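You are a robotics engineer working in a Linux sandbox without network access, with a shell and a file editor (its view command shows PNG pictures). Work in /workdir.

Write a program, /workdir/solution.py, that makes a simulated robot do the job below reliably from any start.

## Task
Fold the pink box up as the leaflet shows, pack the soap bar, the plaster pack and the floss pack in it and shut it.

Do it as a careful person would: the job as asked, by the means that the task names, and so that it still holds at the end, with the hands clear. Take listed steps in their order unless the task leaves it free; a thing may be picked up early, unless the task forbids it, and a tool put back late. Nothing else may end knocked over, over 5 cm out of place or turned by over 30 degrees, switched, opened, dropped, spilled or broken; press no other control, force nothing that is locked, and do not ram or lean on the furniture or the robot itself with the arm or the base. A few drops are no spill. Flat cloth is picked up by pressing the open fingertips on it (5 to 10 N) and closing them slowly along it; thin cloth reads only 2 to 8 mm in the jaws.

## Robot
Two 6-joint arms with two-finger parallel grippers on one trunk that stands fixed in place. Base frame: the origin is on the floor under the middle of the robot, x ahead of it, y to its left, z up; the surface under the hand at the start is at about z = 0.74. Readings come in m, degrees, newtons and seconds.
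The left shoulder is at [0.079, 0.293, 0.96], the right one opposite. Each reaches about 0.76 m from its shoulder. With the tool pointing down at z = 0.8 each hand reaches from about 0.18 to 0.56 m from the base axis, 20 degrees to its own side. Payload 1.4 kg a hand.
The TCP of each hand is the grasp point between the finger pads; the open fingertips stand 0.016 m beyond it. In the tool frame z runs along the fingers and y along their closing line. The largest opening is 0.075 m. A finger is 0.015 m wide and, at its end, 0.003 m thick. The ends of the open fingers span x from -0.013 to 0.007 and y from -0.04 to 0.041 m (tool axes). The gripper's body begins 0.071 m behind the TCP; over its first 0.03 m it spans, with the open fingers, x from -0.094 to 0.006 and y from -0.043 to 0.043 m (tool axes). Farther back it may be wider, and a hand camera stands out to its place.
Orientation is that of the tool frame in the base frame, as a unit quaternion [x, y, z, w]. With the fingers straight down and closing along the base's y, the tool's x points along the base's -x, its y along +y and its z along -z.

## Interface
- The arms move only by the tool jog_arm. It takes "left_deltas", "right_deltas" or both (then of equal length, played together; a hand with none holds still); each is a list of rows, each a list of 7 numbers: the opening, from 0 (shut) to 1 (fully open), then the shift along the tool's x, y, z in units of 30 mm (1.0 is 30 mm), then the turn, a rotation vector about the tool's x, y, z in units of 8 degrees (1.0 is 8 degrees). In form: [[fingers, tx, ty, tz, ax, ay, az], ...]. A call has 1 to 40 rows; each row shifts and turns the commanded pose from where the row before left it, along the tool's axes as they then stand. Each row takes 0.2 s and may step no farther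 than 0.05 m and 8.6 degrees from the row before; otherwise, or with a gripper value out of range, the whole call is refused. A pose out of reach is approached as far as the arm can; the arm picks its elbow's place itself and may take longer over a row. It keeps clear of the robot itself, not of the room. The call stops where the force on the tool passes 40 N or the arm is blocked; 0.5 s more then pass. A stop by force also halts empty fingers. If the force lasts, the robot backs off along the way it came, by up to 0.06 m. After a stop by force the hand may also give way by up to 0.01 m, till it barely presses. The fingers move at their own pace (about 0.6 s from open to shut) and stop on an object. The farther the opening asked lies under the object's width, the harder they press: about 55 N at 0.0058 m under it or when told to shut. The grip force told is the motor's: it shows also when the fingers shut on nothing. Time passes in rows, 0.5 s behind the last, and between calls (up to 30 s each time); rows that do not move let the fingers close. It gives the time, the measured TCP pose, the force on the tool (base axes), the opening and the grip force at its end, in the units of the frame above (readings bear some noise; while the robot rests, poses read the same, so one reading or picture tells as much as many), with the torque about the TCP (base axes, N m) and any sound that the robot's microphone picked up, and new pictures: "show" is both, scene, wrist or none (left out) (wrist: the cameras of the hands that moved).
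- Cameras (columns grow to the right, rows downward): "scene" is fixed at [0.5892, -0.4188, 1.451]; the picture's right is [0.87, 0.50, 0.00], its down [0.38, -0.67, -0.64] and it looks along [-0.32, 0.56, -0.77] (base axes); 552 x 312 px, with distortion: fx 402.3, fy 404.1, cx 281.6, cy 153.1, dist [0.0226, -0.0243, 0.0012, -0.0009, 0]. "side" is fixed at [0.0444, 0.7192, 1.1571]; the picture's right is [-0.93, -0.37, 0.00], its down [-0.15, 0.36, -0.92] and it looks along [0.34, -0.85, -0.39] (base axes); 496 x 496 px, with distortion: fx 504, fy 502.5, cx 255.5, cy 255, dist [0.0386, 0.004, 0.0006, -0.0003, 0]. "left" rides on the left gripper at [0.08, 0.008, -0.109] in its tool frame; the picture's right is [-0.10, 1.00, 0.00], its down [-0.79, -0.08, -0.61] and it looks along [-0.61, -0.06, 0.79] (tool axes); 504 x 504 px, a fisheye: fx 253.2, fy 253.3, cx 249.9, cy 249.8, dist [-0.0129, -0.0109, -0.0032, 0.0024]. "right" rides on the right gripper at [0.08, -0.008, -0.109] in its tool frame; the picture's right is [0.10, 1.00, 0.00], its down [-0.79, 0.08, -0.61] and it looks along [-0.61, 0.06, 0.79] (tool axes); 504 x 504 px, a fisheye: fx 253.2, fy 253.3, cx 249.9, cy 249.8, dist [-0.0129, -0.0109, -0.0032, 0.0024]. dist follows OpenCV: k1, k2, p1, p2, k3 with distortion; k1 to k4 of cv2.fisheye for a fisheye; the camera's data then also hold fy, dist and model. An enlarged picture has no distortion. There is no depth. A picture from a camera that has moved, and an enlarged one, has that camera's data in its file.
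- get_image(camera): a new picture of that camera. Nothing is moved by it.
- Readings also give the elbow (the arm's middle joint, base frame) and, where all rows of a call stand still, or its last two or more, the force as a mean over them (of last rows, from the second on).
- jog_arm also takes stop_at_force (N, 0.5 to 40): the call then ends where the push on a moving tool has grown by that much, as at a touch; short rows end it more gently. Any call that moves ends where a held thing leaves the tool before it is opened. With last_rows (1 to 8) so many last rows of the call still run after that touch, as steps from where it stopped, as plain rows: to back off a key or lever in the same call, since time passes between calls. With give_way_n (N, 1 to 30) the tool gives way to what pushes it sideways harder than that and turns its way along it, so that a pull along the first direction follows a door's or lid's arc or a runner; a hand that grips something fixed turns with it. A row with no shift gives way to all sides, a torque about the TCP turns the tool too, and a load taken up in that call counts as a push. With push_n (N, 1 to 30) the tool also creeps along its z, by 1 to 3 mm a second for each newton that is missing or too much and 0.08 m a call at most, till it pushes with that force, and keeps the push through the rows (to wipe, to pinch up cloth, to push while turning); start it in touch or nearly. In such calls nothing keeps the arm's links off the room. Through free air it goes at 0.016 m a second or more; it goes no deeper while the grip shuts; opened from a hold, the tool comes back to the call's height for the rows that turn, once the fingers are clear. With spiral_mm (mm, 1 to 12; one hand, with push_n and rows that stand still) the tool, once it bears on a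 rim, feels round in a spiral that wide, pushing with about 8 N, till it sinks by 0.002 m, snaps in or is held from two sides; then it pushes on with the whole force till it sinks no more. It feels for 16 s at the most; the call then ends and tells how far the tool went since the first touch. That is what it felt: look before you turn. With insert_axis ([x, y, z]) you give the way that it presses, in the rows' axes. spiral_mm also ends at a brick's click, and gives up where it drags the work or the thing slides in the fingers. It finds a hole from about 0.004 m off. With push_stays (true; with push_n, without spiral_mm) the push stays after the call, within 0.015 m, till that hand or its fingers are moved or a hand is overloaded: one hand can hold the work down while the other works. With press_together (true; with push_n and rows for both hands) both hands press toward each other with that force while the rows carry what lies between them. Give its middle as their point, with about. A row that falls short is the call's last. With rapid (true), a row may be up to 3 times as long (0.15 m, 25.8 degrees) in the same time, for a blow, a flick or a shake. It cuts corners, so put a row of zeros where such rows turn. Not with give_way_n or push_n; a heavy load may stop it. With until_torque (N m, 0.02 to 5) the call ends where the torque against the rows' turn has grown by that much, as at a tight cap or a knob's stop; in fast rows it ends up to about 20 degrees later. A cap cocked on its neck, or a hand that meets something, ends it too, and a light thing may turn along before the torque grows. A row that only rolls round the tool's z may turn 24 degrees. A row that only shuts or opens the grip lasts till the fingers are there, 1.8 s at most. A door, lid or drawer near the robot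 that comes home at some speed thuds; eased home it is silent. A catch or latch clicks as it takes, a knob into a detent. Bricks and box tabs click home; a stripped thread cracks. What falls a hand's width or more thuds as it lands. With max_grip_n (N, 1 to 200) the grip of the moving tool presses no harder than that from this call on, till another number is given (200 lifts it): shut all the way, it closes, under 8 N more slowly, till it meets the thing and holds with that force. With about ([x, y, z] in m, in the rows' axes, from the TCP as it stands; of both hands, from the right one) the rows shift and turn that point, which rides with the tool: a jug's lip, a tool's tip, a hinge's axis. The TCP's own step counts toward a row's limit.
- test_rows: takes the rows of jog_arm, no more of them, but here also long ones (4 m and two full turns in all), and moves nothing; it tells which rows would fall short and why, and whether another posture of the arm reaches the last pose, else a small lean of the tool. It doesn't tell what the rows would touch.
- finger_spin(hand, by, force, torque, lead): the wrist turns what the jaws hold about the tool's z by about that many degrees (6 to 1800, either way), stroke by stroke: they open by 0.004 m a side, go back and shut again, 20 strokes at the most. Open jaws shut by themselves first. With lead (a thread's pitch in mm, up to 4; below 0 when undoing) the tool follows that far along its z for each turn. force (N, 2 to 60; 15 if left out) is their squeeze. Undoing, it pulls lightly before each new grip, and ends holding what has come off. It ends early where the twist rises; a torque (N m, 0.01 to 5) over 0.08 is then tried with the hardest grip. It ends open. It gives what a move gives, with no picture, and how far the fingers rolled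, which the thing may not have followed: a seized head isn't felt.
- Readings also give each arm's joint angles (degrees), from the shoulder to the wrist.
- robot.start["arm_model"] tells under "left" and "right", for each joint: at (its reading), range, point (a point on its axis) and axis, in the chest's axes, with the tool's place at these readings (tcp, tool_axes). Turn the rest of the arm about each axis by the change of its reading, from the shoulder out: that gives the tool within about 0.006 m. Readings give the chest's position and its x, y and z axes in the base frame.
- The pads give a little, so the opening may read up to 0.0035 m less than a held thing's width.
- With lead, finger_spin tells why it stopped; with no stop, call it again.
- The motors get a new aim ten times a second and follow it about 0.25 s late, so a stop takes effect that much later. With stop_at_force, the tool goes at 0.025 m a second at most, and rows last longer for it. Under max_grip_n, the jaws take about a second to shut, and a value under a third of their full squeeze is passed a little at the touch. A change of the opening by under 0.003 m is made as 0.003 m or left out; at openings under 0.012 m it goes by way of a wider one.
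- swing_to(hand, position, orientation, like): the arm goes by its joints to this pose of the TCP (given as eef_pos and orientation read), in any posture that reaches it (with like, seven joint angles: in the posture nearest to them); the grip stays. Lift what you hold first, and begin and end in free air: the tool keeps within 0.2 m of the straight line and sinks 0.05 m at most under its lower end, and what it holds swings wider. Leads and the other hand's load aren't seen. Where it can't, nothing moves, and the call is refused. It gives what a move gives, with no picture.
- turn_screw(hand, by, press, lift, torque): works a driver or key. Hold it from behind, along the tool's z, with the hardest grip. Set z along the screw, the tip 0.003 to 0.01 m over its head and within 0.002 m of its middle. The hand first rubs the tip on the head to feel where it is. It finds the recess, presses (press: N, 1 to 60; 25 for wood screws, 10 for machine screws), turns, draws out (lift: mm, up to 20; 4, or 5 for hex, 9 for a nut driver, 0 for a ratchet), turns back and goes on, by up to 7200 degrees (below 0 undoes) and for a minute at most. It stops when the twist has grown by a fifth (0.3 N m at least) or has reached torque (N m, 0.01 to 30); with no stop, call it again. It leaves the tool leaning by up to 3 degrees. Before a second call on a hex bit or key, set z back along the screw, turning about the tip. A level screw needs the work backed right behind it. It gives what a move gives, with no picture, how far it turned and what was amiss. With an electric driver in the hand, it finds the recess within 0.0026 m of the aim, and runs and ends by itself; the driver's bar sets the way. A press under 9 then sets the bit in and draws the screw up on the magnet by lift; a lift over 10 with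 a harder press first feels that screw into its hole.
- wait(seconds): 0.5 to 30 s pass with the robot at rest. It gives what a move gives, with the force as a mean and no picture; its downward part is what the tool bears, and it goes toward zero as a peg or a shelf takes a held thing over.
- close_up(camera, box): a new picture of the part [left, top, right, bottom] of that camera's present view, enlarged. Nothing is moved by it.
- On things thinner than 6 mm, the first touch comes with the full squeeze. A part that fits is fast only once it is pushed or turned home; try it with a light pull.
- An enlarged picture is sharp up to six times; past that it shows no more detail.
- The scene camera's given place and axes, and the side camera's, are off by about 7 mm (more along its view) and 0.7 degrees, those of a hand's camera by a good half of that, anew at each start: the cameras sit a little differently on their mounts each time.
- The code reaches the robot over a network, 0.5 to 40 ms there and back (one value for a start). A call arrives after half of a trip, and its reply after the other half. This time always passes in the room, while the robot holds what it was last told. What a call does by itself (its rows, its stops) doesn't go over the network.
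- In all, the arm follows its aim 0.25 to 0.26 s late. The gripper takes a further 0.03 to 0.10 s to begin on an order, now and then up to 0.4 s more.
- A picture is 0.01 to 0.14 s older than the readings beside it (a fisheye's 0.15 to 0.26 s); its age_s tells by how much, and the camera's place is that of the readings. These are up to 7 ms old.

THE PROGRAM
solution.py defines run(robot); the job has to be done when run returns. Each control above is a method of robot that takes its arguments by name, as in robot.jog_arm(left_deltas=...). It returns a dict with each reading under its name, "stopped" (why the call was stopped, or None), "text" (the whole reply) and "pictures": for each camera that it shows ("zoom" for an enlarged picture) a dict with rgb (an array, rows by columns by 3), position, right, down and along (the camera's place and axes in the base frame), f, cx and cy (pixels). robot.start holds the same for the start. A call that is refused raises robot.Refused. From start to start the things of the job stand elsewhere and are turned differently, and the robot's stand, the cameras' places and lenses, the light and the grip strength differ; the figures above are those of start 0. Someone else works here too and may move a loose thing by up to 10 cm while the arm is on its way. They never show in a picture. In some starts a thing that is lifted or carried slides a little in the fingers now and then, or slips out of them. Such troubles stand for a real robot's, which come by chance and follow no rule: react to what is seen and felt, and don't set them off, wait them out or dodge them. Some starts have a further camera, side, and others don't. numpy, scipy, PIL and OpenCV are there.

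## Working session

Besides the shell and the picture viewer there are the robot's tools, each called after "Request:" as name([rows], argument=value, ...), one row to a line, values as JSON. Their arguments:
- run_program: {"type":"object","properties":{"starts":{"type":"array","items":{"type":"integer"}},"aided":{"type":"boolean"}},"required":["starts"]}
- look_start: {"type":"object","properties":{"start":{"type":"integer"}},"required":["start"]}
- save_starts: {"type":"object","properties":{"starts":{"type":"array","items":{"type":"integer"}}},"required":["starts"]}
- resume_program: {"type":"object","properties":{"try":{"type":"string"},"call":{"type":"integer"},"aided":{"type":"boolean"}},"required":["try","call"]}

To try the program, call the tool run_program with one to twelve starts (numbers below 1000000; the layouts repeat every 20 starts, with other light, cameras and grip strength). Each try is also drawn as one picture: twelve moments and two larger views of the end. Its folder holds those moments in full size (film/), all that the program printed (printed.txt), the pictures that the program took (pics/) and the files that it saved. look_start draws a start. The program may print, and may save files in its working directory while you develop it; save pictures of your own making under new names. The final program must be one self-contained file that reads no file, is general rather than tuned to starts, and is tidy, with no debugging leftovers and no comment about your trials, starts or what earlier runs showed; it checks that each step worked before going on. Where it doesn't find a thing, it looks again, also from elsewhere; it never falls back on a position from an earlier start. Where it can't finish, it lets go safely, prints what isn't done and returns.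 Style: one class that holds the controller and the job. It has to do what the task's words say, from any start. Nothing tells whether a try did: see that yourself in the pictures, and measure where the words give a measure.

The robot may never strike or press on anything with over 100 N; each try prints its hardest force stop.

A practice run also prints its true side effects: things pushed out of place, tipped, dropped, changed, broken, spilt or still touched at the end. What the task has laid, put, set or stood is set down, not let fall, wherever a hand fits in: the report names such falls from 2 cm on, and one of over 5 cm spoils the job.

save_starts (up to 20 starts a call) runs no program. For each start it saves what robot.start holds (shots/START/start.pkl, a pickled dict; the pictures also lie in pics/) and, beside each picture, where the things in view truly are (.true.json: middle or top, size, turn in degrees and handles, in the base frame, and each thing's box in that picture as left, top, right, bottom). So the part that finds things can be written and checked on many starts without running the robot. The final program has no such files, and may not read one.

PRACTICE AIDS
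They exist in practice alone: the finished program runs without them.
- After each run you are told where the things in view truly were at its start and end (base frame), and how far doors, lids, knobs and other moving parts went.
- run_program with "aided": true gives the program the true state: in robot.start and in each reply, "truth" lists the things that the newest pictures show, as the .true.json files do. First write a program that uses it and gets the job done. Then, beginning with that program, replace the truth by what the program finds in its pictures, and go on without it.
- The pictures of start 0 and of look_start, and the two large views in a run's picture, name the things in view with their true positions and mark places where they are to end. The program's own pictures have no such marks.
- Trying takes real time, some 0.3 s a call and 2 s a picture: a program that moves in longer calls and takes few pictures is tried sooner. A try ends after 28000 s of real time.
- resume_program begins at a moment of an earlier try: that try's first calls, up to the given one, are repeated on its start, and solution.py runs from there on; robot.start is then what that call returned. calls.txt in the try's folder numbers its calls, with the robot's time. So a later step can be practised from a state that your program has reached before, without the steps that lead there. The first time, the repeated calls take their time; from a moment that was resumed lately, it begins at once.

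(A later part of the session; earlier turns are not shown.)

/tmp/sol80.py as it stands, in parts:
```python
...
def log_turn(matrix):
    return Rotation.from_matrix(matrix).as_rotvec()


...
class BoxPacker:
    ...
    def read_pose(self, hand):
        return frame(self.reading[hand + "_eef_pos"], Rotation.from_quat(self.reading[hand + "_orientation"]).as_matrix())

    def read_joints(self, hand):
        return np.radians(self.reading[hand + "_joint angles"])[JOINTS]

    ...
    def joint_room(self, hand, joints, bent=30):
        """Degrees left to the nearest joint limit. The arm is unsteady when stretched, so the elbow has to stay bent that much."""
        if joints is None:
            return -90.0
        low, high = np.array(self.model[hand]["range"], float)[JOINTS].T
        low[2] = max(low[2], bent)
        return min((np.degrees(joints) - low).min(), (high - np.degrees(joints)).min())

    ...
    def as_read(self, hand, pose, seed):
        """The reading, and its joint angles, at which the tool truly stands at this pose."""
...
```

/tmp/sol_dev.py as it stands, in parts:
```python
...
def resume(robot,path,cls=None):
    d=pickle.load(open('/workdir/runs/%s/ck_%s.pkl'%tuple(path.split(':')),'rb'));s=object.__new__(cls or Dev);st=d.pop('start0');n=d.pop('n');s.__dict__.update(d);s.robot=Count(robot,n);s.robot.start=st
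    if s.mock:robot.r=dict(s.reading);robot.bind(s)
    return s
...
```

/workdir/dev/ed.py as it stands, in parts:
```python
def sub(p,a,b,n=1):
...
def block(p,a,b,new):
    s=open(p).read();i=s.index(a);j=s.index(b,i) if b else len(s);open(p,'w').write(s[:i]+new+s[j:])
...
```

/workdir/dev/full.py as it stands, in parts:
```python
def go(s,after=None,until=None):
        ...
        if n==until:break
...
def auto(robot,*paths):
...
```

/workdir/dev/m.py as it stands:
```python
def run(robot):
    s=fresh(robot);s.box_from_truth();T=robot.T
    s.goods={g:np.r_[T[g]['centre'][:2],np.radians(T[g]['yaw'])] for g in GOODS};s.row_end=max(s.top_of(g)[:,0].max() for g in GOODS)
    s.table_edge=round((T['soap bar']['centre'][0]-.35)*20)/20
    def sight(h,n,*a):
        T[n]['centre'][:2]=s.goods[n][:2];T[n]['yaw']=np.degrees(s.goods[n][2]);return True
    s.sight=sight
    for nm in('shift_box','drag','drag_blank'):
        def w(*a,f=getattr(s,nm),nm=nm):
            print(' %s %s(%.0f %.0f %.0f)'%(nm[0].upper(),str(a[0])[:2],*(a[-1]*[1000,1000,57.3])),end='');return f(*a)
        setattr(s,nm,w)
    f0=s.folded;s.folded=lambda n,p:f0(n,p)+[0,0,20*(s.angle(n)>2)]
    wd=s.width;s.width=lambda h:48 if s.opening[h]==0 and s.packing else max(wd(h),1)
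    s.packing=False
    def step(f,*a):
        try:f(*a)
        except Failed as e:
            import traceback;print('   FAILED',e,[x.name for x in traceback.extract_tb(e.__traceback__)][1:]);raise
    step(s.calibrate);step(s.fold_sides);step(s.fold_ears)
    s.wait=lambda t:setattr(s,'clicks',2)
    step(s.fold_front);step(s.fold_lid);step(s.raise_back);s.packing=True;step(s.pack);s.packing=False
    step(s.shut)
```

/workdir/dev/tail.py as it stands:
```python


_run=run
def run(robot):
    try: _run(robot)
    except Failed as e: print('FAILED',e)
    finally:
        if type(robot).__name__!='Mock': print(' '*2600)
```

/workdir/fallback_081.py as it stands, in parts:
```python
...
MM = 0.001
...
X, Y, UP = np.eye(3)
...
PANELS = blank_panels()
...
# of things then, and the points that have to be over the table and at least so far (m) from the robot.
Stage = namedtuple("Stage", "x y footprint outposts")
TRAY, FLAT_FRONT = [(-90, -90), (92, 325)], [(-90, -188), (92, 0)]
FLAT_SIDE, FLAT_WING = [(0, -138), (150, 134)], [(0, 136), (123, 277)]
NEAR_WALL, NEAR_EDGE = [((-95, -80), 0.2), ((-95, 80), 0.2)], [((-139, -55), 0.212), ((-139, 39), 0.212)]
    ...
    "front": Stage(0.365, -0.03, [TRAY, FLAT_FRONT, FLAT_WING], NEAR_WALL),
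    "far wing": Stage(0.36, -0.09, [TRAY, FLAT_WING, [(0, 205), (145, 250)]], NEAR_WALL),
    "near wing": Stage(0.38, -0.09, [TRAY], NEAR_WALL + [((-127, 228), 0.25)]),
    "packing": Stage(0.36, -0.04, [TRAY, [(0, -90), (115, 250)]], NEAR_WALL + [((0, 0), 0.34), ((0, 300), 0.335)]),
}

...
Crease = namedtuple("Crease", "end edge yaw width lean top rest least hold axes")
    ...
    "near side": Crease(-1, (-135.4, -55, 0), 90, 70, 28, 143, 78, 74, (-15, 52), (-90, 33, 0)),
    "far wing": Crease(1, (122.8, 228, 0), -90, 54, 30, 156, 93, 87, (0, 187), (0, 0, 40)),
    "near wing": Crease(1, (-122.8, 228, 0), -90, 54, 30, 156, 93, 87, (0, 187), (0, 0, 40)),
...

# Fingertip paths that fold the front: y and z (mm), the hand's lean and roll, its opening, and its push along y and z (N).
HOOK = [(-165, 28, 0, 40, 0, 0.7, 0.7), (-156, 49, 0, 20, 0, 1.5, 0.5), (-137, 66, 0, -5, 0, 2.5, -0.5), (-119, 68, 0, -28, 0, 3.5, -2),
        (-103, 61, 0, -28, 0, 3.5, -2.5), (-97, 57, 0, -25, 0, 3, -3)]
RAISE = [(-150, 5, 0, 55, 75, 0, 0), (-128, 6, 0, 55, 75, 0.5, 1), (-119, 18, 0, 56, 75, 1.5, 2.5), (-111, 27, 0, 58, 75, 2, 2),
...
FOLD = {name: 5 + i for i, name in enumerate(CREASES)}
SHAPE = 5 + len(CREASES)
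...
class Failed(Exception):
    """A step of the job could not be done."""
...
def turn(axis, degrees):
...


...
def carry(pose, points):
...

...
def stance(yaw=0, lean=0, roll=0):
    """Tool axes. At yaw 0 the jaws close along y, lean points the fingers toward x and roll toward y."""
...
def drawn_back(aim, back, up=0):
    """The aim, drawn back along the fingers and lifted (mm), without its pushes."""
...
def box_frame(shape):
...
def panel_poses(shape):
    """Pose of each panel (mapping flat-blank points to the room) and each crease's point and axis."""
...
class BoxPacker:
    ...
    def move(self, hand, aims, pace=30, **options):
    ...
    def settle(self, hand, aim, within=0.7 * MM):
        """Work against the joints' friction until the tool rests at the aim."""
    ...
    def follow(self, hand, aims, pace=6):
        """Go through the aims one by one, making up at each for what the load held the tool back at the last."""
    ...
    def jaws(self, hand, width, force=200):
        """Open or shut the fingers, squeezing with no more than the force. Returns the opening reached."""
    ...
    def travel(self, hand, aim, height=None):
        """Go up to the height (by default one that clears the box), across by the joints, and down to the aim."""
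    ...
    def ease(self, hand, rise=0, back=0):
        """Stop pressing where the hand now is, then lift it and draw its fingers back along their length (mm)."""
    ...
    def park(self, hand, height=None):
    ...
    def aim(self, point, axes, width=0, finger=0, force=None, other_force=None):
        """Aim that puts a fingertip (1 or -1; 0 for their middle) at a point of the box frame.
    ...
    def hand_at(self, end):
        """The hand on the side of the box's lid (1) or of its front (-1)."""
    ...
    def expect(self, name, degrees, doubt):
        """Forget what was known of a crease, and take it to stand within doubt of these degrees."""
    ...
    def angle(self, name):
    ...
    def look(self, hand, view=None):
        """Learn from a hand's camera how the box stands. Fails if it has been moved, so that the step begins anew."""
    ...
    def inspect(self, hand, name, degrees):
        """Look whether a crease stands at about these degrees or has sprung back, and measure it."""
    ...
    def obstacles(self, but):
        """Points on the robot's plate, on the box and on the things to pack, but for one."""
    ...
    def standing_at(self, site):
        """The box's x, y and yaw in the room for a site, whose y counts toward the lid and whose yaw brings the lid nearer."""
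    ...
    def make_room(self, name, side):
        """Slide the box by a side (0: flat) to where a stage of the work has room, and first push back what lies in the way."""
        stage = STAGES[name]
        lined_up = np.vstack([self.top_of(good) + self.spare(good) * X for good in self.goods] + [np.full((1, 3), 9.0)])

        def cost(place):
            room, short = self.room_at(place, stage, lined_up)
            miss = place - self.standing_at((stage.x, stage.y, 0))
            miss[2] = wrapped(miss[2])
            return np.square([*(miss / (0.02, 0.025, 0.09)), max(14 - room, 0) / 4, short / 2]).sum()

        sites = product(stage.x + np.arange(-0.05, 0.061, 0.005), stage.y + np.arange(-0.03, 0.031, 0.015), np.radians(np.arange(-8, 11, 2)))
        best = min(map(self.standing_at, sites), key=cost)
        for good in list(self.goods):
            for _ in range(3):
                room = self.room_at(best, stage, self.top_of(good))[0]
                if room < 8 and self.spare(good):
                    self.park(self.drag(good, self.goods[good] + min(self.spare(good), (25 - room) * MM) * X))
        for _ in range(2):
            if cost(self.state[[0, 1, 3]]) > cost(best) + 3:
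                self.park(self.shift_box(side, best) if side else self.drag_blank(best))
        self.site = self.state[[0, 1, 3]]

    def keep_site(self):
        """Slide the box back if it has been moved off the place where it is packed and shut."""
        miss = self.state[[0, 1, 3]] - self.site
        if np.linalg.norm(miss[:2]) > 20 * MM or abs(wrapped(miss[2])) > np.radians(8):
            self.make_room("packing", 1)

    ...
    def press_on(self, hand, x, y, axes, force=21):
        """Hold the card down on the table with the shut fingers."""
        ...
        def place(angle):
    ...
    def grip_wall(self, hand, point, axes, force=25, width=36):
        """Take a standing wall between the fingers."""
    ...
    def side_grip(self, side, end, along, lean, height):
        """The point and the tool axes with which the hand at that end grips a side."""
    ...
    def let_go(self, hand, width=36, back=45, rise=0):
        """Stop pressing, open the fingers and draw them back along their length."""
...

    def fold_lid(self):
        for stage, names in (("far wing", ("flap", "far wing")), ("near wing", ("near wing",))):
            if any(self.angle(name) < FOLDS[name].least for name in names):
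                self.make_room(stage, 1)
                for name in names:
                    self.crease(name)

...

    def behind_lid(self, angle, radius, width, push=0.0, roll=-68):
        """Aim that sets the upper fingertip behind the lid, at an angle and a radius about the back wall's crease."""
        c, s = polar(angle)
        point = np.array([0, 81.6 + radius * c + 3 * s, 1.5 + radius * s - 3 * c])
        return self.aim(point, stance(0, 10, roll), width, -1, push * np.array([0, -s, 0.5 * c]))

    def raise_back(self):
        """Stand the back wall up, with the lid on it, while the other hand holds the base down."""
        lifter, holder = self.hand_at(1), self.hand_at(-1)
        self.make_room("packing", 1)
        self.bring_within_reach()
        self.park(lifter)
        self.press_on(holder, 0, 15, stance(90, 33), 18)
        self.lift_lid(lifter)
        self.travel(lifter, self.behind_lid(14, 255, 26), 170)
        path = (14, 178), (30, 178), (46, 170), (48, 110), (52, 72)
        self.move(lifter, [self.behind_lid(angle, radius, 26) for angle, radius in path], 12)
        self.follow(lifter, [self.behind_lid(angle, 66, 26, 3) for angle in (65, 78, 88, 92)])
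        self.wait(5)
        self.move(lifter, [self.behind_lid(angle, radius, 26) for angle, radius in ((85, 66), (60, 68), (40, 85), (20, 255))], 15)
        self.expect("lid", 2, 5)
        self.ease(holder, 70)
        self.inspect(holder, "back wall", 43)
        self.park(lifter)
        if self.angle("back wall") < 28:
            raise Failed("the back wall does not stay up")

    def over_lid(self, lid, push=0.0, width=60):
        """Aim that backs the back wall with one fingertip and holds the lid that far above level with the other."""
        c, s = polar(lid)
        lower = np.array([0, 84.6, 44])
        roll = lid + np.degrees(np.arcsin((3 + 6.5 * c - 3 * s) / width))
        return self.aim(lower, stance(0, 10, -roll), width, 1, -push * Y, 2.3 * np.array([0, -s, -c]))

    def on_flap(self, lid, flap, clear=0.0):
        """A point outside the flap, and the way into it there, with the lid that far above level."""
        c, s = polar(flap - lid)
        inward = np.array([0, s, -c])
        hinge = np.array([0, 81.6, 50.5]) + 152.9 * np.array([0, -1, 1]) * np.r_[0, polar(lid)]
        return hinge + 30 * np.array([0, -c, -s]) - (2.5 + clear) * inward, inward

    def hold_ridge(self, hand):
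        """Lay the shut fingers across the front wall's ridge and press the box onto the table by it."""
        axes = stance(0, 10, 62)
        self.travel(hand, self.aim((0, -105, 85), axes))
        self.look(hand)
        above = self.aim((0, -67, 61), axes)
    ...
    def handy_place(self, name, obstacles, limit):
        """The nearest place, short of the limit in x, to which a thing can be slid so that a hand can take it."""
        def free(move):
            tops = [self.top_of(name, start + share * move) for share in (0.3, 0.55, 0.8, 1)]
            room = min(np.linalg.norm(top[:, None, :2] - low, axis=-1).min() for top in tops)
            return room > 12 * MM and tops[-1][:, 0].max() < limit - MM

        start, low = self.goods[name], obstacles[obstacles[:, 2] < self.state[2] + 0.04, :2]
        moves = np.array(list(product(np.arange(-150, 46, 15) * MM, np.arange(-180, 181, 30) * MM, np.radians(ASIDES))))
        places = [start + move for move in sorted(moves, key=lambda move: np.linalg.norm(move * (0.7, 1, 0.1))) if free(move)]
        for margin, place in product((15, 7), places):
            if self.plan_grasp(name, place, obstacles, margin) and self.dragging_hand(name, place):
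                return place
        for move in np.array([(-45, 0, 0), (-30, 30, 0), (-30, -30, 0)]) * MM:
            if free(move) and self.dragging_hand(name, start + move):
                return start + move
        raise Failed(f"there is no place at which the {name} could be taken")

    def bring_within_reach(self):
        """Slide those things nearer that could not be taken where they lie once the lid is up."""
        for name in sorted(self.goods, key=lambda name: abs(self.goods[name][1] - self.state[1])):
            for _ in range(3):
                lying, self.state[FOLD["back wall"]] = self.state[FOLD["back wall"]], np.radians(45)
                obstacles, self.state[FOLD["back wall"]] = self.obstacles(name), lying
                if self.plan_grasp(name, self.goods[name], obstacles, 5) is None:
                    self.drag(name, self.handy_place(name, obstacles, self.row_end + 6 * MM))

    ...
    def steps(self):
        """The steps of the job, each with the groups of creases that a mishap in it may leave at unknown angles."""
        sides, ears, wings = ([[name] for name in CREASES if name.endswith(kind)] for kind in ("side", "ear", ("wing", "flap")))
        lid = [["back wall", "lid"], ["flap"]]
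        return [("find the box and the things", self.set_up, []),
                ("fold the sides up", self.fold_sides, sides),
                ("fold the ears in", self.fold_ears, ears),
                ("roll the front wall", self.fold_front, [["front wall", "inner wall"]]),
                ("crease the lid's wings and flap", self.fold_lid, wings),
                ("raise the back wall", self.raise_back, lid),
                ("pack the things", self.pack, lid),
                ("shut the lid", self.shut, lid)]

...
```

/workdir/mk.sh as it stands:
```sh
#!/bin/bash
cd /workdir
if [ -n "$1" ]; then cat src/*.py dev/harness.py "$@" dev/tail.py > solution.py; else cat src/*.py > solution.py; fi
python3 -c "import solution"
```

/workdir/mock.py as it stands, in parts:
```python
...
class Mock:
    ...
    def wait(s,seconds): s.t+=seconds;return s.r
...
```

```bash
cd /workdir
cat > /tmp/e1.py <<'E'
exec(open('dev/ed.py').read())
block(L,'\n    def fold_lid(self):','    def behind_lid(','\n')
block(L,'    def raise_back(self):','    def over_lid(','''    def raise_back(self):
        """Tip the box so that a finger fits under the lid, then hold the box down and stand the back wall up with that finger."""
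        lifter, holder = self.hand_at(1), self.hand_at(-1)
        self.make_room("lid", 1)
        self.bring_within_reach()
        self.park(lifter)
        point, axes = self.side_grip(1, -1, 10, 25, 29)

        def tipped(degrees):
            tilt, edge = turn(X, degrees), -83 * Y
            return self.aim(edge + tilt @ (point - edge), tilt @ axes)

        self.grip_wall(holder, point, axes, 40)
        self.travel(lifter, self.behind_lid(13, 280, 26))
        self.follow(holder, [tipped(degrees) for degrees in (7, 14, 20)])
        self.move(lifter, [self.behind_lid(17, 196, 26)], 12)
        self.move(holder, [tipped(10), tipped(0), self.aim(point, axes, force=-15 * UP)], 8)
        path = (30, 194), (44, 185), (48, 110), (52, 72)
        self.move(lifter, [self.behind_lid(angle, radius, 26) for angle, radius in path], 12)
        self.follow(lifter, [self.behind_lid(angle, 66, 26, 3) for angle in (65, 78, 88, 92)])
        self.wait(5)
        self.move(lifter, [self.behind_lid(angle, radius, 26) for angle, radius in ((85, 66), (60, 68), (40, 85), (20, 280))], 15)
        self.expect("lid", 6, 5)
        self.let_go(holder, 36, 70)
        self.inspect(holder, "back wall", 43)
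        self.park(lifter)
        if self.angle("back wall") < 28:
            raise Failed("the back wall does not stay up")

    def on_raised(self, name, back, angle, slant, width=0, lead=0):
        """Aim that holds a wing or the flap by its faces, with the back wall and that panel at these angles."""
        shape, bend = self.state[:SHAPE].copy(), BENDS[name]
        shape[[FOLD["back wall"], FOLD[name]]] = np.radians([back, angle])
        panel = np.linalg.inv(box_frame(shape)) @ panel_poses(shape)[0][name]
        axes = turn([*PANELS[name][2], 0], lead) @ turn(UP, slant) @ stance(0, 0, -90) @ turn(UP, bend.twist)
        return self.aim(carry(panel, np.multiply(bend.point, MM)) / MM, panel[:3, :3] @ axes, width)

    def bend(self, hand, name):
        """Take a wing or the flap of the raised lid by its faces, and turn it about its crease so far that this sets."""
        bend = BENDS[name]
        lead, slant = max(bend.lead - self.angle(name), 0), bend.strokes[0][0]

        def ready():
            return self.on_raised(name, self.angle("back wall"), self.angle(name), slant, 44 + 0.7 * lead, lead)

        self.travel(hand, drawn_back(ready(), 50))
        self.look(hand)
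        self.move(hand, [drawn_back(ready(), 30), ready()], 15)
        self.settle(hand, ready(), 1.5 * MM)
        first = here = self.angle("back wall"), self.angle(name) + lead
        for number, (slant, *there) in enumerate(bend.strokes):
            if number:
                self.jaws(hand, 13)
                self.move(hand, [self.on_raised(name, *here, slant, 13)], 10)
            if self.jaws(hand, 0, 40) < 0.8:
                raise Failed(f"the {name} is not between the fingers")
            self.move(hand, [self.on_raised(name, *angles, slant) for angles in np.linspace(here, there, 8)], 10)
            here = there
        self.settle(hand, self.on_raised(name, *here, slant), 0)
        self.wait(4)
        self.move(hand, [self.on_raised(name, *angles, slant) for angles in np.linspace(here, (first[0], bend.rest), 5)], 10)
        self.let_go(hand, 36, 55)
        self.expect("back wall", first[0], 4)
        self.expect("lid", self.angle("lid"), 4)
        self.inspect(hand, name, bend.rest)

    def fold_lid(self):
        """Crease the wings and the flap while the other hand holds the base down."""
        bender, holder = self.hand_at(1), self.hand_at(-1)
        self.keep_site()
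        self.park(bender)
        self.press_on(holder, 0, 15, stance(90, 33), 18)
        for name, bend in BENDS.items():
            for _ in range(2):
                if self.angle(name) < bend.least:
                    self.bend(bender, name)
            if self.angle(name) < bend.least - 8:
                raise Failed(f"the {name} does not stay in")
        self.park(bender)
        self.ease(holder, 70)

''')
sub(H,'''    "far wing": Stage(0.36, -0.09, [TRAY, FLAT_WING, [(0, 205), (145, 250)]], NEAR_WALL),
    "near wing": Stage(0.38, -0.09, [TRAY], NEAR_WALL + [((-127, 228), 0.25)]),
    "packing": Stage(0.36, -0.04, [TRAY, [(0, -90), (115, 250)]], NEAR_WALL + [((0, 0), 0.34), ((0, 300), 0.335)]),
''','''    "lid": Stage(0.36, -0.055, [TRAY, FLAT_WING, [(0, -90), (115, 250)]], NEAR_WALL + [((0, 0), 0.34), ((0, 300), 0.305)], 2.6),
''')
sub(H,'Stage = namedtuple("Stage", "x y footprint outposts")','Stage = namedtuple("Stage", "x y footprint outposts swing", defaults=[0])')
block(H,'    "far wing": Crease(','}\n\n# Fingertip paths','')
sub(H,'# Fingertip paths that','''# How the wings and the flap of the raised lid are creased: the point that is gripped (mm), the hand's twist there, the least angle
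# of the panel at which the arm can match it, the strokes (the hand's slant, and the back wall's and the panel's angle at the
# stroke's end), the degrees at which the panel comes to rest, and the least that will do.
Bend = namedtuple("Bend", "point twist lead strokes rest least")
BENDS = {
    "far wing": Bend((108, 245, 0), 0, 0, [(0, 38, 108), (-48, 38, 154)], 93, 87),
    "near wing": Bend((-108, 245, 0), 180, 40, [(15, 38, 102), (48, 26, 154)], 93, 87),
    "flap": Bend((0, 303, 0), 0, 0, [(20, 26, 108)], 62, 50),
}

# Fingertip paths that''')
sub(F,'self.standing_at((stage.x, stage.y, 0))','self.standing_at((stage.x, stage.y, stage.swing * (place[0] - 0.3)))')
sub(F,'np.arange(-8, 11, 2)','np.arange(-8, 17 if stage.swing else 11, 2)')
sub(F,'self.make_room("packing", 1)','self.make_room("lid", 1)')
sub(J,'''                ("crease the lid's wings and flap", self.fold_lid, wings),
                ("raise the back wall", self.raise_back, lid),
''','''                ("raise the back wall", self.raise_back, lid),
                ("fold the lid's wings and flap in", self.fold_lid, lid[:1] + wings),
''')
sub(P,'''                lying, self.state[FOLD["back wall"]] = self.state[FOLD["back wall"]], np.radians(45)
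                obstacles, self.state[FOLD["back wall"]] = self.obstacles(name), lying
''','''                lying = self.state.copy()
                for crease, degrees in {"back wall": 43, "lid": 6, **{panel: bend.rest for panel, bend in BENDS.items()}}.items():
                    self.state[FOLD[crease]] = np.radians(degrees)
                obstacles, self.state = self.obstacles(name), lying
''')
sub(P,'start, low = self.goods[name], obstacles[obstacles[:, 2] < self.state[2] + 0.04, :2]','''start, present = self.goods[name], self.obstacles(name)
        low = present[present[:, 2] < self.state[2] + 0.04, :2]''')
E
cat dev/ed.py; python3 /tmp/e1.py && sed -i 's/step(s.fold_front);step(s.fold_lid);step(s.raise_back)/step(s.fold_front);step(s.raise_back);step(s.fold_lid)/' dev/m.py && ./mk.sh dev/m.py && time python3 mock.py 0 2>&1 | grep -v 'pinch_lift\|overfold\|fold_ear\|roll_front\|calibrate\|hook_inner\|lock_front' | head -70
```

```text
def sub(p,a,b,n=1):
    s=open(p).read();assert s.count(a)>=1,(p,a);assert n is None or s.count(a)==n,(p,a,s.count(a));open(p,'w').write(s.replace(a,b))
def block(p,a,b,new):
    s=open(p).read();i=s.index(a);j=s.index(b,i) if b else len(s);open(p,'w').write(s[:i]+new+s[j:])
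H,A,S,F,O,L,P,J=['/workdir/src/'+n for n in '00_head.py 10_arm.py 20_see.py 25_find.py 30_fold.py 40_lid.py 45_pack.py 50_job.py'.split()]
start 0
 D so(506 173 87)   drag soap bar to [505.7 173.   87. ]
 S 1(355 -30 4)   shift to [355. -30.   4.]
 S 1(340 -40 4)   shift to [340. -40.   4.]
  near: t=62 press_on: hands / leftmid1 20
  near: t=82 fold_sides: hands / leftmid1 23
  near: t=93 w: soap bar / lefttip-1 -2
  near: t=240 let_go: far front ear / rightmid1 -6
  near: t=239 jaws: far front ear / rightmid1 -6
  near: t=297 jaws: wall top / rightroot-1 -6
  near: t=295 jaws: inner wall / rightroot-1 -12
  near: t=295 insist: far front ear / rightbody -5
  near: t=294 insist: front wall / rightroot-1 -2
  near: t=294 insist: wall top / rightroot-1 -2
  near: t=295 insist: inner wall / rightbody -12
  near: t=295 jaws: near front ear / rightmid-1 2
  near: t=297 jaws: front wall / rightroot-1 -3
  near: t=295 insist: near front ear / rightmid1 1
  near: t=298 let_go: front wall / rightroot-1 -3
  near: t=298 let_go: wall top / rightroot-1 -6
  near: t=298 let_go: inner wall / rightbody -12
  near: t=391 bend: flap / leftmotor -27
  near: t=391 bend: lid / leftmotor -14
  near: t=365 jaws: lid / leftmid-1 -1
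  near: t=365 jaws: flap / leftroot-1 -10
  near: t=382 bend: plate / lefttip-1 6
  near: t=382 jaws: plate / lefttip-1 8
  near: t=394 bend: far wing / leftbody 0
  near: t=408 bend: hands / arms 12
  near: t=473 put_in: soap bar / righttip1 2
  near: t=473 put_in: wall top / rightmid-1 2
  near: t=473 put_in: inner wall / rightmid-1 2
  near: t=495 lower_lid: lid / leftmotor -29
  near: t=499 lower_lid: far wing / leftroot1 -3
  near: t=496 lower_lid: flap / leftmotor -29
  near: t=495 lower_lid: near wing / leftstalk -4
  near: t=503 tuck_flap: far wing / leftroot1 -3
  near: t=512 press_home: far wing / leftroot1 1
  mock time 526
real	0m26.217s
user	0m26.355s
sys	0m0.056s
```

```bash
cd /workdir && cat > dev/a1.py <<'E'
def run(robot):
    s=auto(robot,'078_start89:front');s.verbose=2;s.tries=1;go(s,'front','lid')
E
./mk.sh dev/full.py dev/a1.py; cat lg.sh
```

```text
#!/bin/bash
# lg.sh RUN [grep -v pattern]
cd /workdir; grep -v '^ *$' runs/$1/printed.txt | sed -E 's/FS(8[89]|9[0-2]) NS(8[89]|9[0-2]) ff(89|9[01]) nf(89|9[01]) //; s/FW(89|90) WT(79|8[0-9]) IW(9[0-9]|10[01]) ?//; s/fb(88|89|9[01]) nb(88|89|9[01]) ?//; s/  +/ /g; s/\[ /[/g' | cut -c1-${W:-200}
```

Request:
resume_program(try="078_start89", call=389, aided=true)

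```text
start 89: the program ran to its end; ended at 854 s after 153 calls; force stops 0; side effects: none; picture: runs/082_start89/film.png
truly, at the start (base frame, m): pink box middle [0.413, -0.05, 0.741], turned 0.0 degrees; soap bar middle [0.602, 0.194, 0.75], turned -98.0 degrees; pink box inside top [0.413, -0.048, 0.743], turned 0.0 degrees; plaster pack middle [0.596, 0.064, 0.749], turned -96.0 degrees; floss pack middle [0.607, -0.034, 0.749], turned -93.0 degrees; pink box left side middle [0.302, -0.05, 0.741], turned to 0.0 degrees (shut 90.0, open 0.0); pink box left front ear middle [0.302, -0.158, 0.741], turned to -0.0 degrees (shut 90.0, open 0.0); pink box front wall middle [0.413, -0.156, 0.741], turned to -0.0 degrees (shut 90.0, open 0.0); pink box wall top middle [0.413, -0.184, 0.741], turned to -0.0 degrees (shut 90.0, open 0.0); pink box left lid wing middle [0.312, 0.16, 0.741], turned to 0.0 degrees (shut 90.0, open 0.0); pink box left back ear middle [0.302, 0.056, 0.741], turned to 0.0 degrees (shut 90.0, open 0.0); pink box inner wall middle [0.413, -0.212, 0.741], turned to 0.0 degrees (shut 90.0, open 0.0); pink box lid middle [0.413, 0.157, 0.741], turned to 0.0 degrees (shut 90.0, open 0.0); pink box back wall middle [0.413, 0.056, 0.741], turned to -0.0 degrees (shut 90.0, open 0.0); pink box right side middle [0.524, -0.05, 0.741], turned to 0.0 degrees (shut 90.0, open 0.0); pink box lid flap middle [0.412, 0.254, 0.741], turned to 0.0 degrees (shut 90.0, open 0.0)
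truly, at the end (base frame, m): pink box middle [0.356, -0.058, 0.741], turned 7.0 degrees; soap bar middle [0.577, 0.198, 0.75], turned -74.0 degrees; pink box inside top [0.356, -0.057, 0.743], turned 7.0 degrees; plaster pack middle [0.555, 0.066, 0.749], turned -71.0 degrees; floss pack middle [0.553, -0.06, 0.749], turned -93.0 degrees; pink box lid flap middle [0.323, 0.23, 0.817], turned to 1.1 degrees (shut 90.0, open 0.0); thread guard middle [0.337, -0.387, 0.762], turned 0.0 degrees; thread guard middle [0.337, -0.473, 0.762], turned 0.0 degrees; guard board middle [0.38, -0.43, 0.752], turned -90.0 degrees; thread guard middle [0.423, -0.387, 0.756], turned 0.0 degrees; thread guard middle [0.423, -0.473, 0.756], turned 0.0 degrees; pink box lid middle [0.333, 0.141, 0.78], turned to 9.5 degrees (shut 90.0, open 0.0); pink box left lid wing middle [0.239, 0.128, 0.795], turned to 48.4 degrees (shut 90.0, open 0.0); pink box right lid wing middle [0.415, 0.146, 0.799], turned to 90.9 degrees (shut 90.0, open 0.0); pink box wall top middle [0.365, -0.136, 0.791], turned to 79.9 degrees (shut 90.0, open 0.0); pink box left front ear middle [0.308, -0.143, 0.767], turned to 89.6 degrees (shut 90.0, open 0.0)
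truly, parts that move: pink box left side turns from 90 (shut) to 0 (open) degrees: 0 at the start, 0 to 137 on the way, 88.7 at the end; pink box left front ear turns from 90 (shut) to 0 (open) degrees: -0 at the start, -5.1 to 166.3 on the way, 89.6 at the end; pink box front wall turns from 90 (shut) to 0 (open) degrees: -0 at the start, -0.1 to 90.8 on the way, 89.5 at the end; pink box wall top turns from 90 (shut) to 0 (open) degrees: -0 at the start, -0.3 to 80.5 on the way, 79.9 at the end; pink box left lid wing turns from 90 (shut) to 0 (open) degrees: 0 at the start, 0 to 100.5 on the way, 48.4 at the end; pink box left back ear turns from 90 (shut) to 0 (open) degrees: 0 at the start, -5.1 to 160.5 on the way, 91.2 at the end; pink box inner wall turns from 90 (shut) to 0 (open) degrees: 0 at the start, 0 to 125.8 on the way, 99.1 at the end; pink box lid turns from 90 (shut) to 0 (open) degrees: 0 at the start, -1.6 to 10.9 on the way, 9.5 at the end
```

```bash
cd /workdir && W=170 ./lg.sh 082_start89 | sed 's/fb9. nb9. //; s/ffb//' | awk '/raise_back|grip_wall/{p=1} p' | tail -n 82
```

```text
713.0 #454 raise_back: R[87.5 -25.1 50.9] w2.2 g33 F[-1 0 -1] box(359 -62 7.0 t19) BW-2
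715.1 #455 raise_back: L[-0.6 275.7 42.3] w25.7 g0 F[1 1 0] box(359 -62 7.0 t19) BW-2
718.3 #456 raise_back: R[85.5 -13.1 27.1] w2.2 g33 F[0 -1 16] box(358 -57 7.0 t0) BW-2 LID11 FL2
722.6 #457 raise_back: L[0.4 138.7 43.3] w25.7 g0 F[-2 2 1] box(358 -57 7.0 t0) BW48 LID6 FL2
724.0 #458 raise_back: L[0.1 116.9 51.9] w25.7 g0 F[-2 2 -1] box(358 -57 7.0 t0) BW65 LID6 FL2
725.1 #459 raise_back: L[-1.1 102.3 53.4] w25.7 g0 F[0 3 1] box(358 -57 7.0 t0) BW78 LID5 FL2
726.0 #460 raise_back: L[-0.7 91.4 55.9] w25.7 g0 F[0 2 1] box(358 -57 7.0 t0) BW87 LID5 FL2
726.7 #461 raise_back: L[-0.2 86.7 55.1] w25.7 g0 F[-1 1 1] box(358 -57 7.0 t0) BW91 LID5 FL2
736.8 #463 raise_back: L[0.6 350.9 84.3] w25.7 g0 F[0 0 0] box(358 -57 7.0 t0) BW40 LID5 FL1
738.1 #464 let_go: R[86.8 -13.1 29.3] w2.2 g33 F[-2 -2 1] box(357 -59 7.0 t0) BW40 LID5 FL1
739.2 #465 jaws: R[87.2 -13.1 29.4] w36.2 g0 F[0 0 0] box(358 -59 7.0 t0) BW40 LID5 FL1
740.8 #466 let_go: R[87.9 -44.1 89.7] w36.2 g0 F[0 1 0] box(358 -59 7.0 t0) BW40 FL1
 look #468 right raise_back: m[1] err[2. 2.2 0. ] 1.2 fb-2 nb-4 LID+4 hand[-0. -0.1 0. ]
746.6 #469 park: L[-11.6 423.9 224. ] w25.7 g0 F[0 0 0] box(358 -59 7.0 t0) BW40 FL1
746.6 #469 CKPT back: box(358 -59 7.0 t0) BW40 FL1
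749.2 #470 press_on: R[1.9 -15.2 50.5] w0.0 g40 F[1 -1 0] box(358 -59 7.0 t0) BW40 FL1
 look #472 right press_on: m[2] err[1.5 1.9 0. ] 1.3 fb-2 nb-4 LID+3 hand[0.6 -0. 0.6]
751.6 #473 press_on: R[1.5 8.4 13.9] w0.0 g39 F[0 0 1] box(358 -59 7.0 t0) BW40 FL1
754.1 #474 press_on: R[0.2 9.7 3.3] w0.0 g39 F[-1 0 22] box(358 -59 7.0 t0) BW40 FL1
757.3 #475 bend: L[111.5 240.1 145.7] w44.2 g0 F[-1 0 0] box(358 -59 7.0 t0) BW40 FL1
 look #477 left bend: m[62, 58] err[1.1 1.8 0. ] 1.3 fb-2 nb-4 hand[1. 0.1 2.2]
760.1 #478 bend: L[109.7 206.7 111.2] w44.2 g0 F[-1 1 1] box(358 -59 7.0 t0) BW40 FL1
760.9 #479 bend: L[107.2 206.5 106.9] w44.2 g0 F[1 0 0] box(358 -59 7.0 t0) BW40 FL1
761.6 #480 bend: L[106.9 204.7 106.3] w44.2 g0 F[2 1 0] box(358 -59 7.0 t0) BW40 FL1
762.3 #481 bend: L[106.6 204.4 106.7] w44.2 g0 F[0 0 -1] box(358 -59 7.0 t0) BW40 FL1
764.6 #482 jaws: L[107.1 204.5 107.7] w2.4 g33 F[-2 1 0] box(358 -59 7.0 t0) BW41 FL1
768.2 #483 bend: L[76.6 197.5 117.8] w2.4 g33 F[1 1 1] box(358 -59 7.0 t0) BW41 fw107 FL1
768.9 #484 jaws: L[81. 197.3 119.2] w13.4 g2 F[2 0 -1] box(358 -59 7.0 t0) BW41 LID-1 fw93 FL1
770.6 #485 bend: L[86.4 198. 127.5] w12.8 g2 F[2 2 0] box(358 -59 7.0 t0) BW41 LID-1 fw88 FL1
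771.9 #486 jaws: L[79.8 200.7 125.3] w2.4 g33 F[2 0 2] box(358 -59 7.0 t0) BW41 fw109 FL1
774.1 #487 bend: L[65.8 209.5 117.2] w2.4 g33 F[3 2 1] box(358 -58 7.0 t0) BW41 fw154 FL1
774.8 #488 bend: L[65.2 209.6 116.5] w2.4 g33 F[2 5 2] box(358 -58 7.0 t0) BW41 LID-1 fw154 FL1
775.5 #489 bend: L[64.8 209.5 116.3] w2.4 g33 F[3 6 3] box(357 -58 7.0 t0) BW41 LID-1 fw154 FL1
776.3 #490 bend: L[63.9 209.6 115.8] w2.4 g33 F[4 6 3] box(357 -58 8.0 t0) BW41 LID-1 fw154 FL1
783.5 #492 bend: L[80.6 198.8 129.4] w2.4 g32 F[2 0 0] box(357 -59 8.0 t0) BW43 LID-1 fw93 FL1
784.3 #493 let_go: L[81.7 200.8 129.4] w2.4 g32 F[0 0 0] box(357 -59 8.0 t0) BW43 LID-1 fw93 FL1
785.2 #494 jaws: L[81.7 200.5 129.3] w36.4 g0 F[0 -1 0] box(357 -59 8.0 t0) BW43 LID-1 fw91 FL1
786.5 #495 let_go: L[77.7 203.4 181.8] w36.4 g0 F[-1 0 0] box(357 -59 8.0 t0) BW41 LID-1 fw91 FL1
 look #497 left bend: m[5] err[1.7 4. 0. ] 0.0 fb-2 nb-4 fw-10 hand[-0. 0.1 -0. ]
790.7 #498 bend: L[88.9 232.1 158.3] w44.0 g0 F[0 -1 1] box(357 -59 8.0 t0) BW41 LID-1 fw91 FL1
 look #500 left bend: m[7] err[0.3 3.9 0. ] -0.2 fb-2 nb-4 fw-9 hand[1.2 1.3 0.2]
793.2 #501 bend: L[88.1 192.5 128.6] w44.0 g0 F[1 1 0] box(357 -59 8.0 t0) BW41 LID-1 fw91 FL1
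793.9 #502 bend: L[85.1 193.5 122.6] w44.0 g0 F[-1 0 0] box(357 -59 8.0 t0) BW41 LID-1 fw91 FL1
794.7 #503 bend: L[84.5 192.4 122.9] w44.0 g0 F[1 0 0] box(357 -59 8.0 t0) BW41 LID-1 fw91 FL1
795.4 #504 bend: L[86.2 192. 124.5] w44.0 g0 F[1 1 0] box(357 -59 8.0 t0) BW41 LID-1 fw91 FL1
797.8 #505 jaws: L[86.7 191.5 125. ] w2.2 g33 F[0 0 0] box(357 -59 8.0 t0) BW40 LID-1 fw82 FL1
800.0 #506 bend: L[74.6 199.5 117.9] w2.4 g33 F[0 -1 0] box(357 -59 8.0 t0) BW40 LID-1 fw108 FL1
800.9 #507 jaws: L[75.8 199.1 118.4] w13.3 g0 F[1 -1 -2] box(357 -59 8.0 t0) BW40 LID-1 fw100 FL1
802.8 #508 bend: L[76.2 198.7 120.4] w13.3 g0 F[-1 1 0] box(357 -59 8.0 t0) BW40 LID-1 fw96 FL1
804.5 #509 jaws: L[73.7 199. 119.6] w2.4 g33 F[0 1 1] box(357 -59 8.0 t0) BW40 fw108 FL1
806.8 #510 bend: L[58.1 209.9 105.6] w2.4 g33 F[-2 2 2] box(358 -58 7.0 t0) BW40 LID2 fw152 FL1
807.6 #511 bend: L[58.5 208.2 107. ] w2.4 g33 F[-3 1 2] box(358 -58 7.0 t0) BW40 LID2 fw153 FL1
808.3 #512 bend: L[58.5 206.9 107.8] w2.4 g33 F[-2 2 2] box(358 -58 7.0 t0) BW40 LID2 fw153 FL1
809.0 #513 bend: L[59.7 207.7 108.2] w2.4 g32 F[-2 -1 1] box(358 -58 7.0 t0) BW40 LID2 fw153 FL1
815.9 #515 bend: L[83.8 192.5 126.5] w2.4 g33 F[-2 0 0] box(358 -58 7.0 t0) BW39 LID2 fw94 FL1
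816.6 #516 let_go: L[84.6 192.9 126.6] w2.4 g33 F[0 0 2] box(358 -58 7.0 t0) BW38 LID2 fw94 FL1
817.5 #517 jaws: L[83.7 193.1 126.1] w36.4 g0 F[0 1 1] box(358 -58 7.0 t0) BW38 LID2 fw91 FL1
818.9 #518 let_go: L[80.5 197.8 178.6] w36.4 g0 F[0 1 0] box(358 -58 7.0 t0) BW38 LID2 fw91 FL1
 look #520 left bend: m[1] err[3.2 5.2 0. ] 0.1 fb-2 nb-4 LID-4 fw+10 hand[0.5 -0.2 0.6]
823.8 #521 bend: L[-119.5 240.7 140.1] w72.4 g0 F[0 1 1] box(358 -58 7.0 t0) BW38 LID2 fw91 FL1
 look #523 left bend: m[169, 170] err[3. 5.5 0. ] 0.2 fb-2 nb-4 LID-3 fw+2 hand[1.3 0. 0.7]
826.7 #524 bend: L[-110.9 217.5 113.3] w72.4 g0 F[0 0 1] box(358 -58 7.0 t0) BW38 LID2 fw91 FL1 left hand out of reach, approached as far as the arm can: row 4 
827.4 #525 bend: L[-110.9 217.6 113.3] w72.4 g0 F[0 1 1] box(358 -58 7.0 t0) BW38 LID2 fw91 FL1 left hand out of reach, approached as far as the arm can: row 1 
828.1 #526 bend: L[-110.9 217.6 113.3] w72.4 g0 F[-1 0 0] box(358 -58 7.0 t0) BW38 LID2 fw91 FL1 left hand out of reach, approached as far as the arm can: row 1
828.9 #527 bend: L[-110.9 217.6 113.3] w72.4 g0 F[0 1 0] box(358 -58 7.0 t0) BW38 LID2 fw91 FL1 left hand out of reach, approached as far as the arm can: row 1 
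831.9 #528 jaws: L[-109.5 217.3 113.1] w2.4 g33 F[-2 1 0] box(358 -58 7.0 t0) BW33 LID2 fw91 nw37 FL1
835.9 #529 bend: L[-78.4 207.6 115.6] w2.0 g32 F[-2 4 3] box(359 -58 7.0 t0) BW33 LID2 fw91 nw101 FL1
836.8 #530 jaws: L[-78.3 199.6 117.8] w13.1 g0 F[-1 0 -1] box(359 -58 7.0 t0) BW12 LID2 fw91 nw48 FL1
838.3 #531 bend: L[-76.1 195. 120.2] w13.1 g0 F[-1 1 0] box(359 -58 7.0 t0) BW12 LID2 fw91 nw48 FL1
839.4 #532 jaws: L[-75.8 195. 120.4] w0.0 g41 F[0 0 1] box(359 -58 7.0 t0) BW12 LID2 fw91 nw48 FL1
839.4 #532 MISHAP Failed ['fold_lid', 'bend']: box(359 -58 7.0 t0) BW12 LID2 fw91 nw48 FL1
Mishap: the near wing is not between the fingers.
840.2 #533 let_go: L[-75.2 194.8 120. ] w0.0 g42 F[-1 0 0] box(359 -58 7.0 t0) BW12 LID2 fw91 nw48 FL1
841.1 #534 jaws: L[-75.4 195. 119.8] w15.0 g0 F[0 0 0] box(359 -58 7.0 t0) BW12 LID2 fw91 nw48 FL1
842.4 #535 let_go: L[-69.5 198.9 161.8] w15.0 g0 F[0 0 0] box(359 -58 7.0 t0) BW12 LID2 fw91 nw48 FL1
843.8 #536 let_go: R[-0.3 8.7 5.8] w0.0 g39 F[1 0 0] box(358 -58 7.0 t0) BW12 LID2 fw91 nw48 FL1
844.7 #537 jaws: R[-0.4 8. 5.8] w15.0 g0 F[0 -1 0] box(356 -58 7.0 t0) BW12 LID2 fw91 nw48 FL1
846.0 #538 let_go: R[0.8 -16.7 42.1] w15.0 g0 F[0 1 0] box(356 -58 7.0 t0) BW12 LID2 fw91 nw48 FL1
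846.8 #539 regain: L[-68.6 199. 203.5] w15.0 g0 F[0 1 0] box(356 -58 7.0 t0) BW12 LID2 fw91 nw48 FL1
850.1 #541 park: L[-17.3 418. 221.7] w15.0 g0 F[1 0 0] box(356 -58 7.0 t0) BW12 LID2 fw91 nw48 FL1
853.5 #542 park: R[-107.6 -296.7 224.5] w15.0 g0 F[0 0 0] box(356 -58 7.0 t0) BW12 LID10 fw91 nw48 FL1
NOT DONE lid
```

```bash
cd /workdir && W=600 ./lg.sh 082_start89 | grep '#52[45] ' | cut -c100-600; cat dev/jl.py; cat dev/lk.py; python3 dev/jl.py 082_start89 521 529
```

```text
91 FL1 left hand out of reach, approached as far as the arm can: row 4 (row 4: the arm would meet the robot's body; short by 0.013 m and 0.0 degrees)
91 FL1 left hand out of reach, approached as far as the arm can: row 1 (row 1: the arm would meet the robot's body; short by 0.006 m and 0.0 degrees)
import pickle,sys,numpy as np
np.set_printoptions(precision=1,suppress=True)
f=open('runs/%s/jogs.pkl'%sys.argv[1],'rb');a,b=int(sys.argv[2]),int(sys.argv[3])
while True:
    try:d=pickle.load(f)
    except EOFError:break
    r=d['reading']
    if a<=d['n']<=b:print(d['n'],d['who'],*['%s %s w%.1f F%s g%.0f'%(h[0],np.array(r[h+'_eef_pos'])*1000,r[h+'_width']*1000,np.round(r[h+'_force']),r[h+'_grip_force']) for h in d['steps']],r.get('heard',''),r['stopped'] or '')
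import pickle,sys,numpy as np,cv2
sys.path.insert(0,'/workdir')
from solution import *
np.set_printoptions(precision=1,suppress=True)
out=[]
for spec in sys.argv[1:]:
    run,n=spec.split(':');d=pickle.load(open('runs/%s/look_%03d.pkl'%(run,int(n)),'rb'));s=object.__new__(BoxPacker);s.__dict__.update(d);s.state=d['after'];h=d['name']
    v=s.placed(h,d['picture']);im=d['picture']['rgb'].copy()
    for name,pose in panel_poses(s.state)[0].items():
        for u in project(v.picture,v.camera,carry(pose,RIMS[name][0])):cv2.circle(im,tuple(int(round(x)) for x in u),0,(0,255,0),-1)
    print(spec,h,'tips',s.fingertip(h,1),s.fingertip(h,-1),'box',d['true'][:2]*1000,np.degrees(d['true'][3]).round(),{SHORT[k]:int(np.degrees(d['true'][FOLD[k]])) for k in SHORT if abs(d['true'][FOLD[k]])>.03},np.degrees(s.joints[h]))
    out.append(im[40:400,40:464])
cv2.imwrite('pics/m.png',np.hstack(out)[...,::-1])
521 bend l [206.5 172.  897.5] w72.4 F[0. 1. 1.] g0  
524 bend l [214.7 150.  871. ] w72.4 F[0. 0. 1.] g0  
525 bend l [214.7 150.1 871. ] w72.4 F[-0.  1.  1.] g0  
526 bend l [214.7 150.1 871. ] w72.4 F[-1. -0.  0.] g0  
527 bend l [214.7 150.1 871. ] w72.4 F[ 0.  1. -0.] g0  
528 jaws l [216.1 149.8 871. ] w2.4 F[-2.  1.  0.] g33  
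529 bend l [256.6 144.2 873.1] w2.0 F[-2.  4.  3.] g32  
```

```bash
cd /workdir && python3 dev/lk.py 082_start89:477 082_start89:497 082_start89:500 082_start89:520 082_start89:523 082_start89:472
```

```text
082_start89:477 left tips [112.9 254.9 131.8] [112.8 225.1 164.5] box [358. -59.] 7.0 {'FS': 90, 'NS': 88, 'ff': 89, 'nf': 89, 'fb': 95, 'nb': 91, 'FW': 89, 'WT': 80, 'IW': 99, 'BW': 40} [-4.7 31.9 94.7 47.5 41.7  3.6]
082_start89:497 left tips [ 95.2 200.3 182.5] [ 58.8 201.3 181. ] box [357. -59.] 8.0 {'FS': 90, 'NS': 88, 'ff': 89, 'nf': 89, 'fb': 95, 'nb': 91, 'FW': 89, 'WT': 80, 'IW': 99, 'BW': 40, 'fw': 90} [ 30.1  26.7  80.8  69.3  90.8 -55.4]
082_start89:500 left tips [112.4 236.  156.1] [ 68.9 231.5 161. ] box [357. -59.] 8.0 {'FS': 90, 'NS': 88, 'ff': 89, 'nf': 89, 'fb': 95, 'nb': 91, 'FW': 89, 'WT': 80, 'IW': 99, 'BW': 40, 'fw': 90} [  0.4  16.1 108.9  43.6  38.4 -70.2]
082_start89:520 left tips [ 92.7 194.4 180.6] [ 56.4 195.8 178.2] box [358. -58.] 7.0 {'FS': 90, 'NS': 88, 'ff': 89, 'nf': 89, 'fb': 95, 'nb': 91, 'FW': 89, 'WT': 80, 'IW': 99, 'BW': 38, 'LID': 2, 'fw': 91} [ 29.1  24.1  84.7  64.7  88.  -57.8]
082_start89:523 left tips [-94.5 223.4 162.5] [-140.5  257.5  118.3] box [358. -58.] 7.0 {'FS': 90, 'NS': 88, 'ff': 89, 'nf': 89, 'fb': 95, 'nb': 91, 'FW': 89, 'WT': 80, 'IW': 99, 'BW': 38, 'LID': 2, 'fw': 91} [ 34.  -63.2 165.5  37.4  67.1 -87.4]
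082_start89:472 right tips [  3.3 -15.4  51.2] [  3.3 -15.4  51.2] box [358. -59.] 7.0 {'FS': 90, 'NS': 88, 'ff': 89, 'nf': 89, 'fb': 95, 'nb': 91, 'FW': 89, 'WT': 80, 'IW': 99, 'BW': 40} [ 27.5  28.3 112.6  29.1  59.  -70.2]
```

View /workdir/pics/m.png

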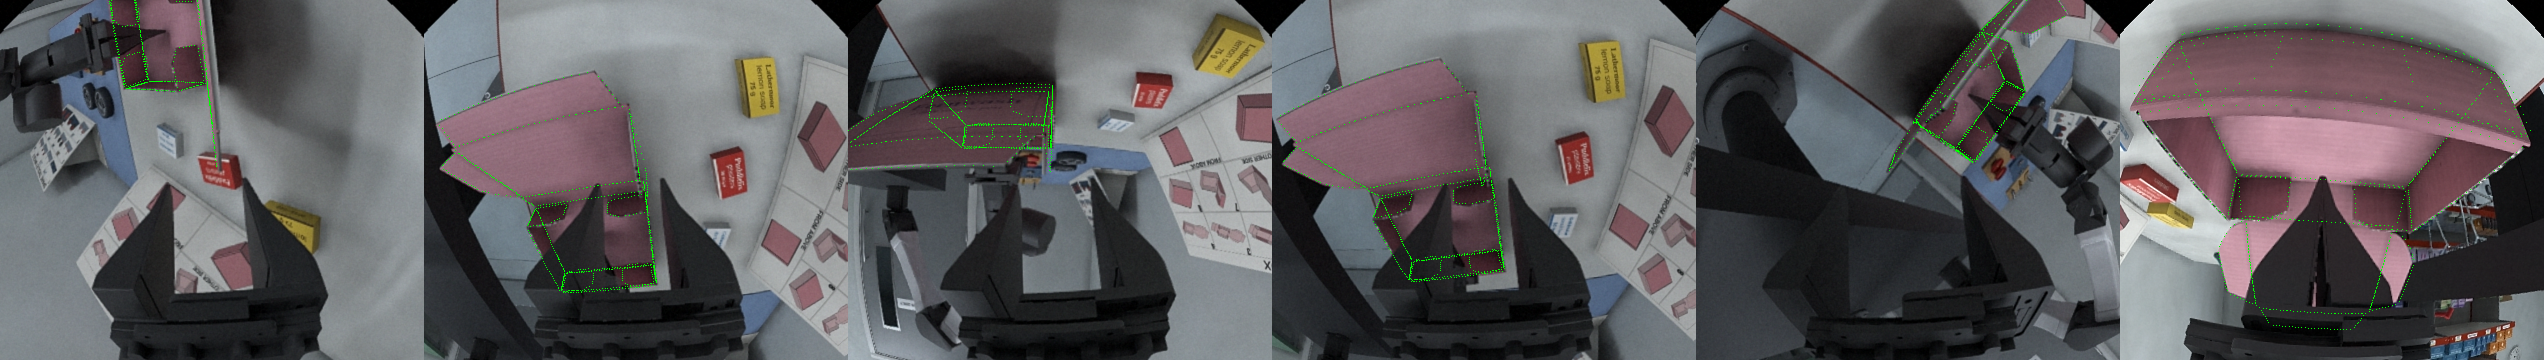

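```bash
cd /workdir && cat > dev/a1.py <<'E'
def run(robot):
    s=resume(robot,'082_start89:back');s.reading=robot.start;h='left'
    s.joints[h]=s.read_joints(h);here=s.read_pose(h);rng=np.random.default_rng(0);out=[]
    for i in range(260):
        s.state[[0,1,3]]=rng.uniform(.33,.40),rng.uniform(-.11,-.04),np.radians(rng.uniform(0,12))
        w=rng.choice([0,0,0,60,100]);par=(rng.uniform(34,60),w,rng.uniform(-15,20),rng.choice([3,50,72]),rng.uniform(25,50)*(w==0));back=rng.choice([0,0,45])
        aim=drawn_back(s.on_raised('near wing',*par),back);pose,q=s.as_read(h,aim.pose,s.joints[h])
        if s.joint_room(h,q)<1:continue
        st=np.linalg.inv(here)@pose
        r=robot.test_rows(left_deltas=[[par[3]/75,0,0,0,0,0,0],[float(v) for v in(par[3]/75,*(st[:3,3]/.03),*(np.degrees(log_turn(st[:3,:3]))/8))]])
        out.append((s.state[[0,1,3]],par,back,pose,q,r['text']))
    pickle.dump(out,open('probe.pkl','wb'))
E
./mk.sh dev/full.py dev/a1.py
```

```text
(no output)
```

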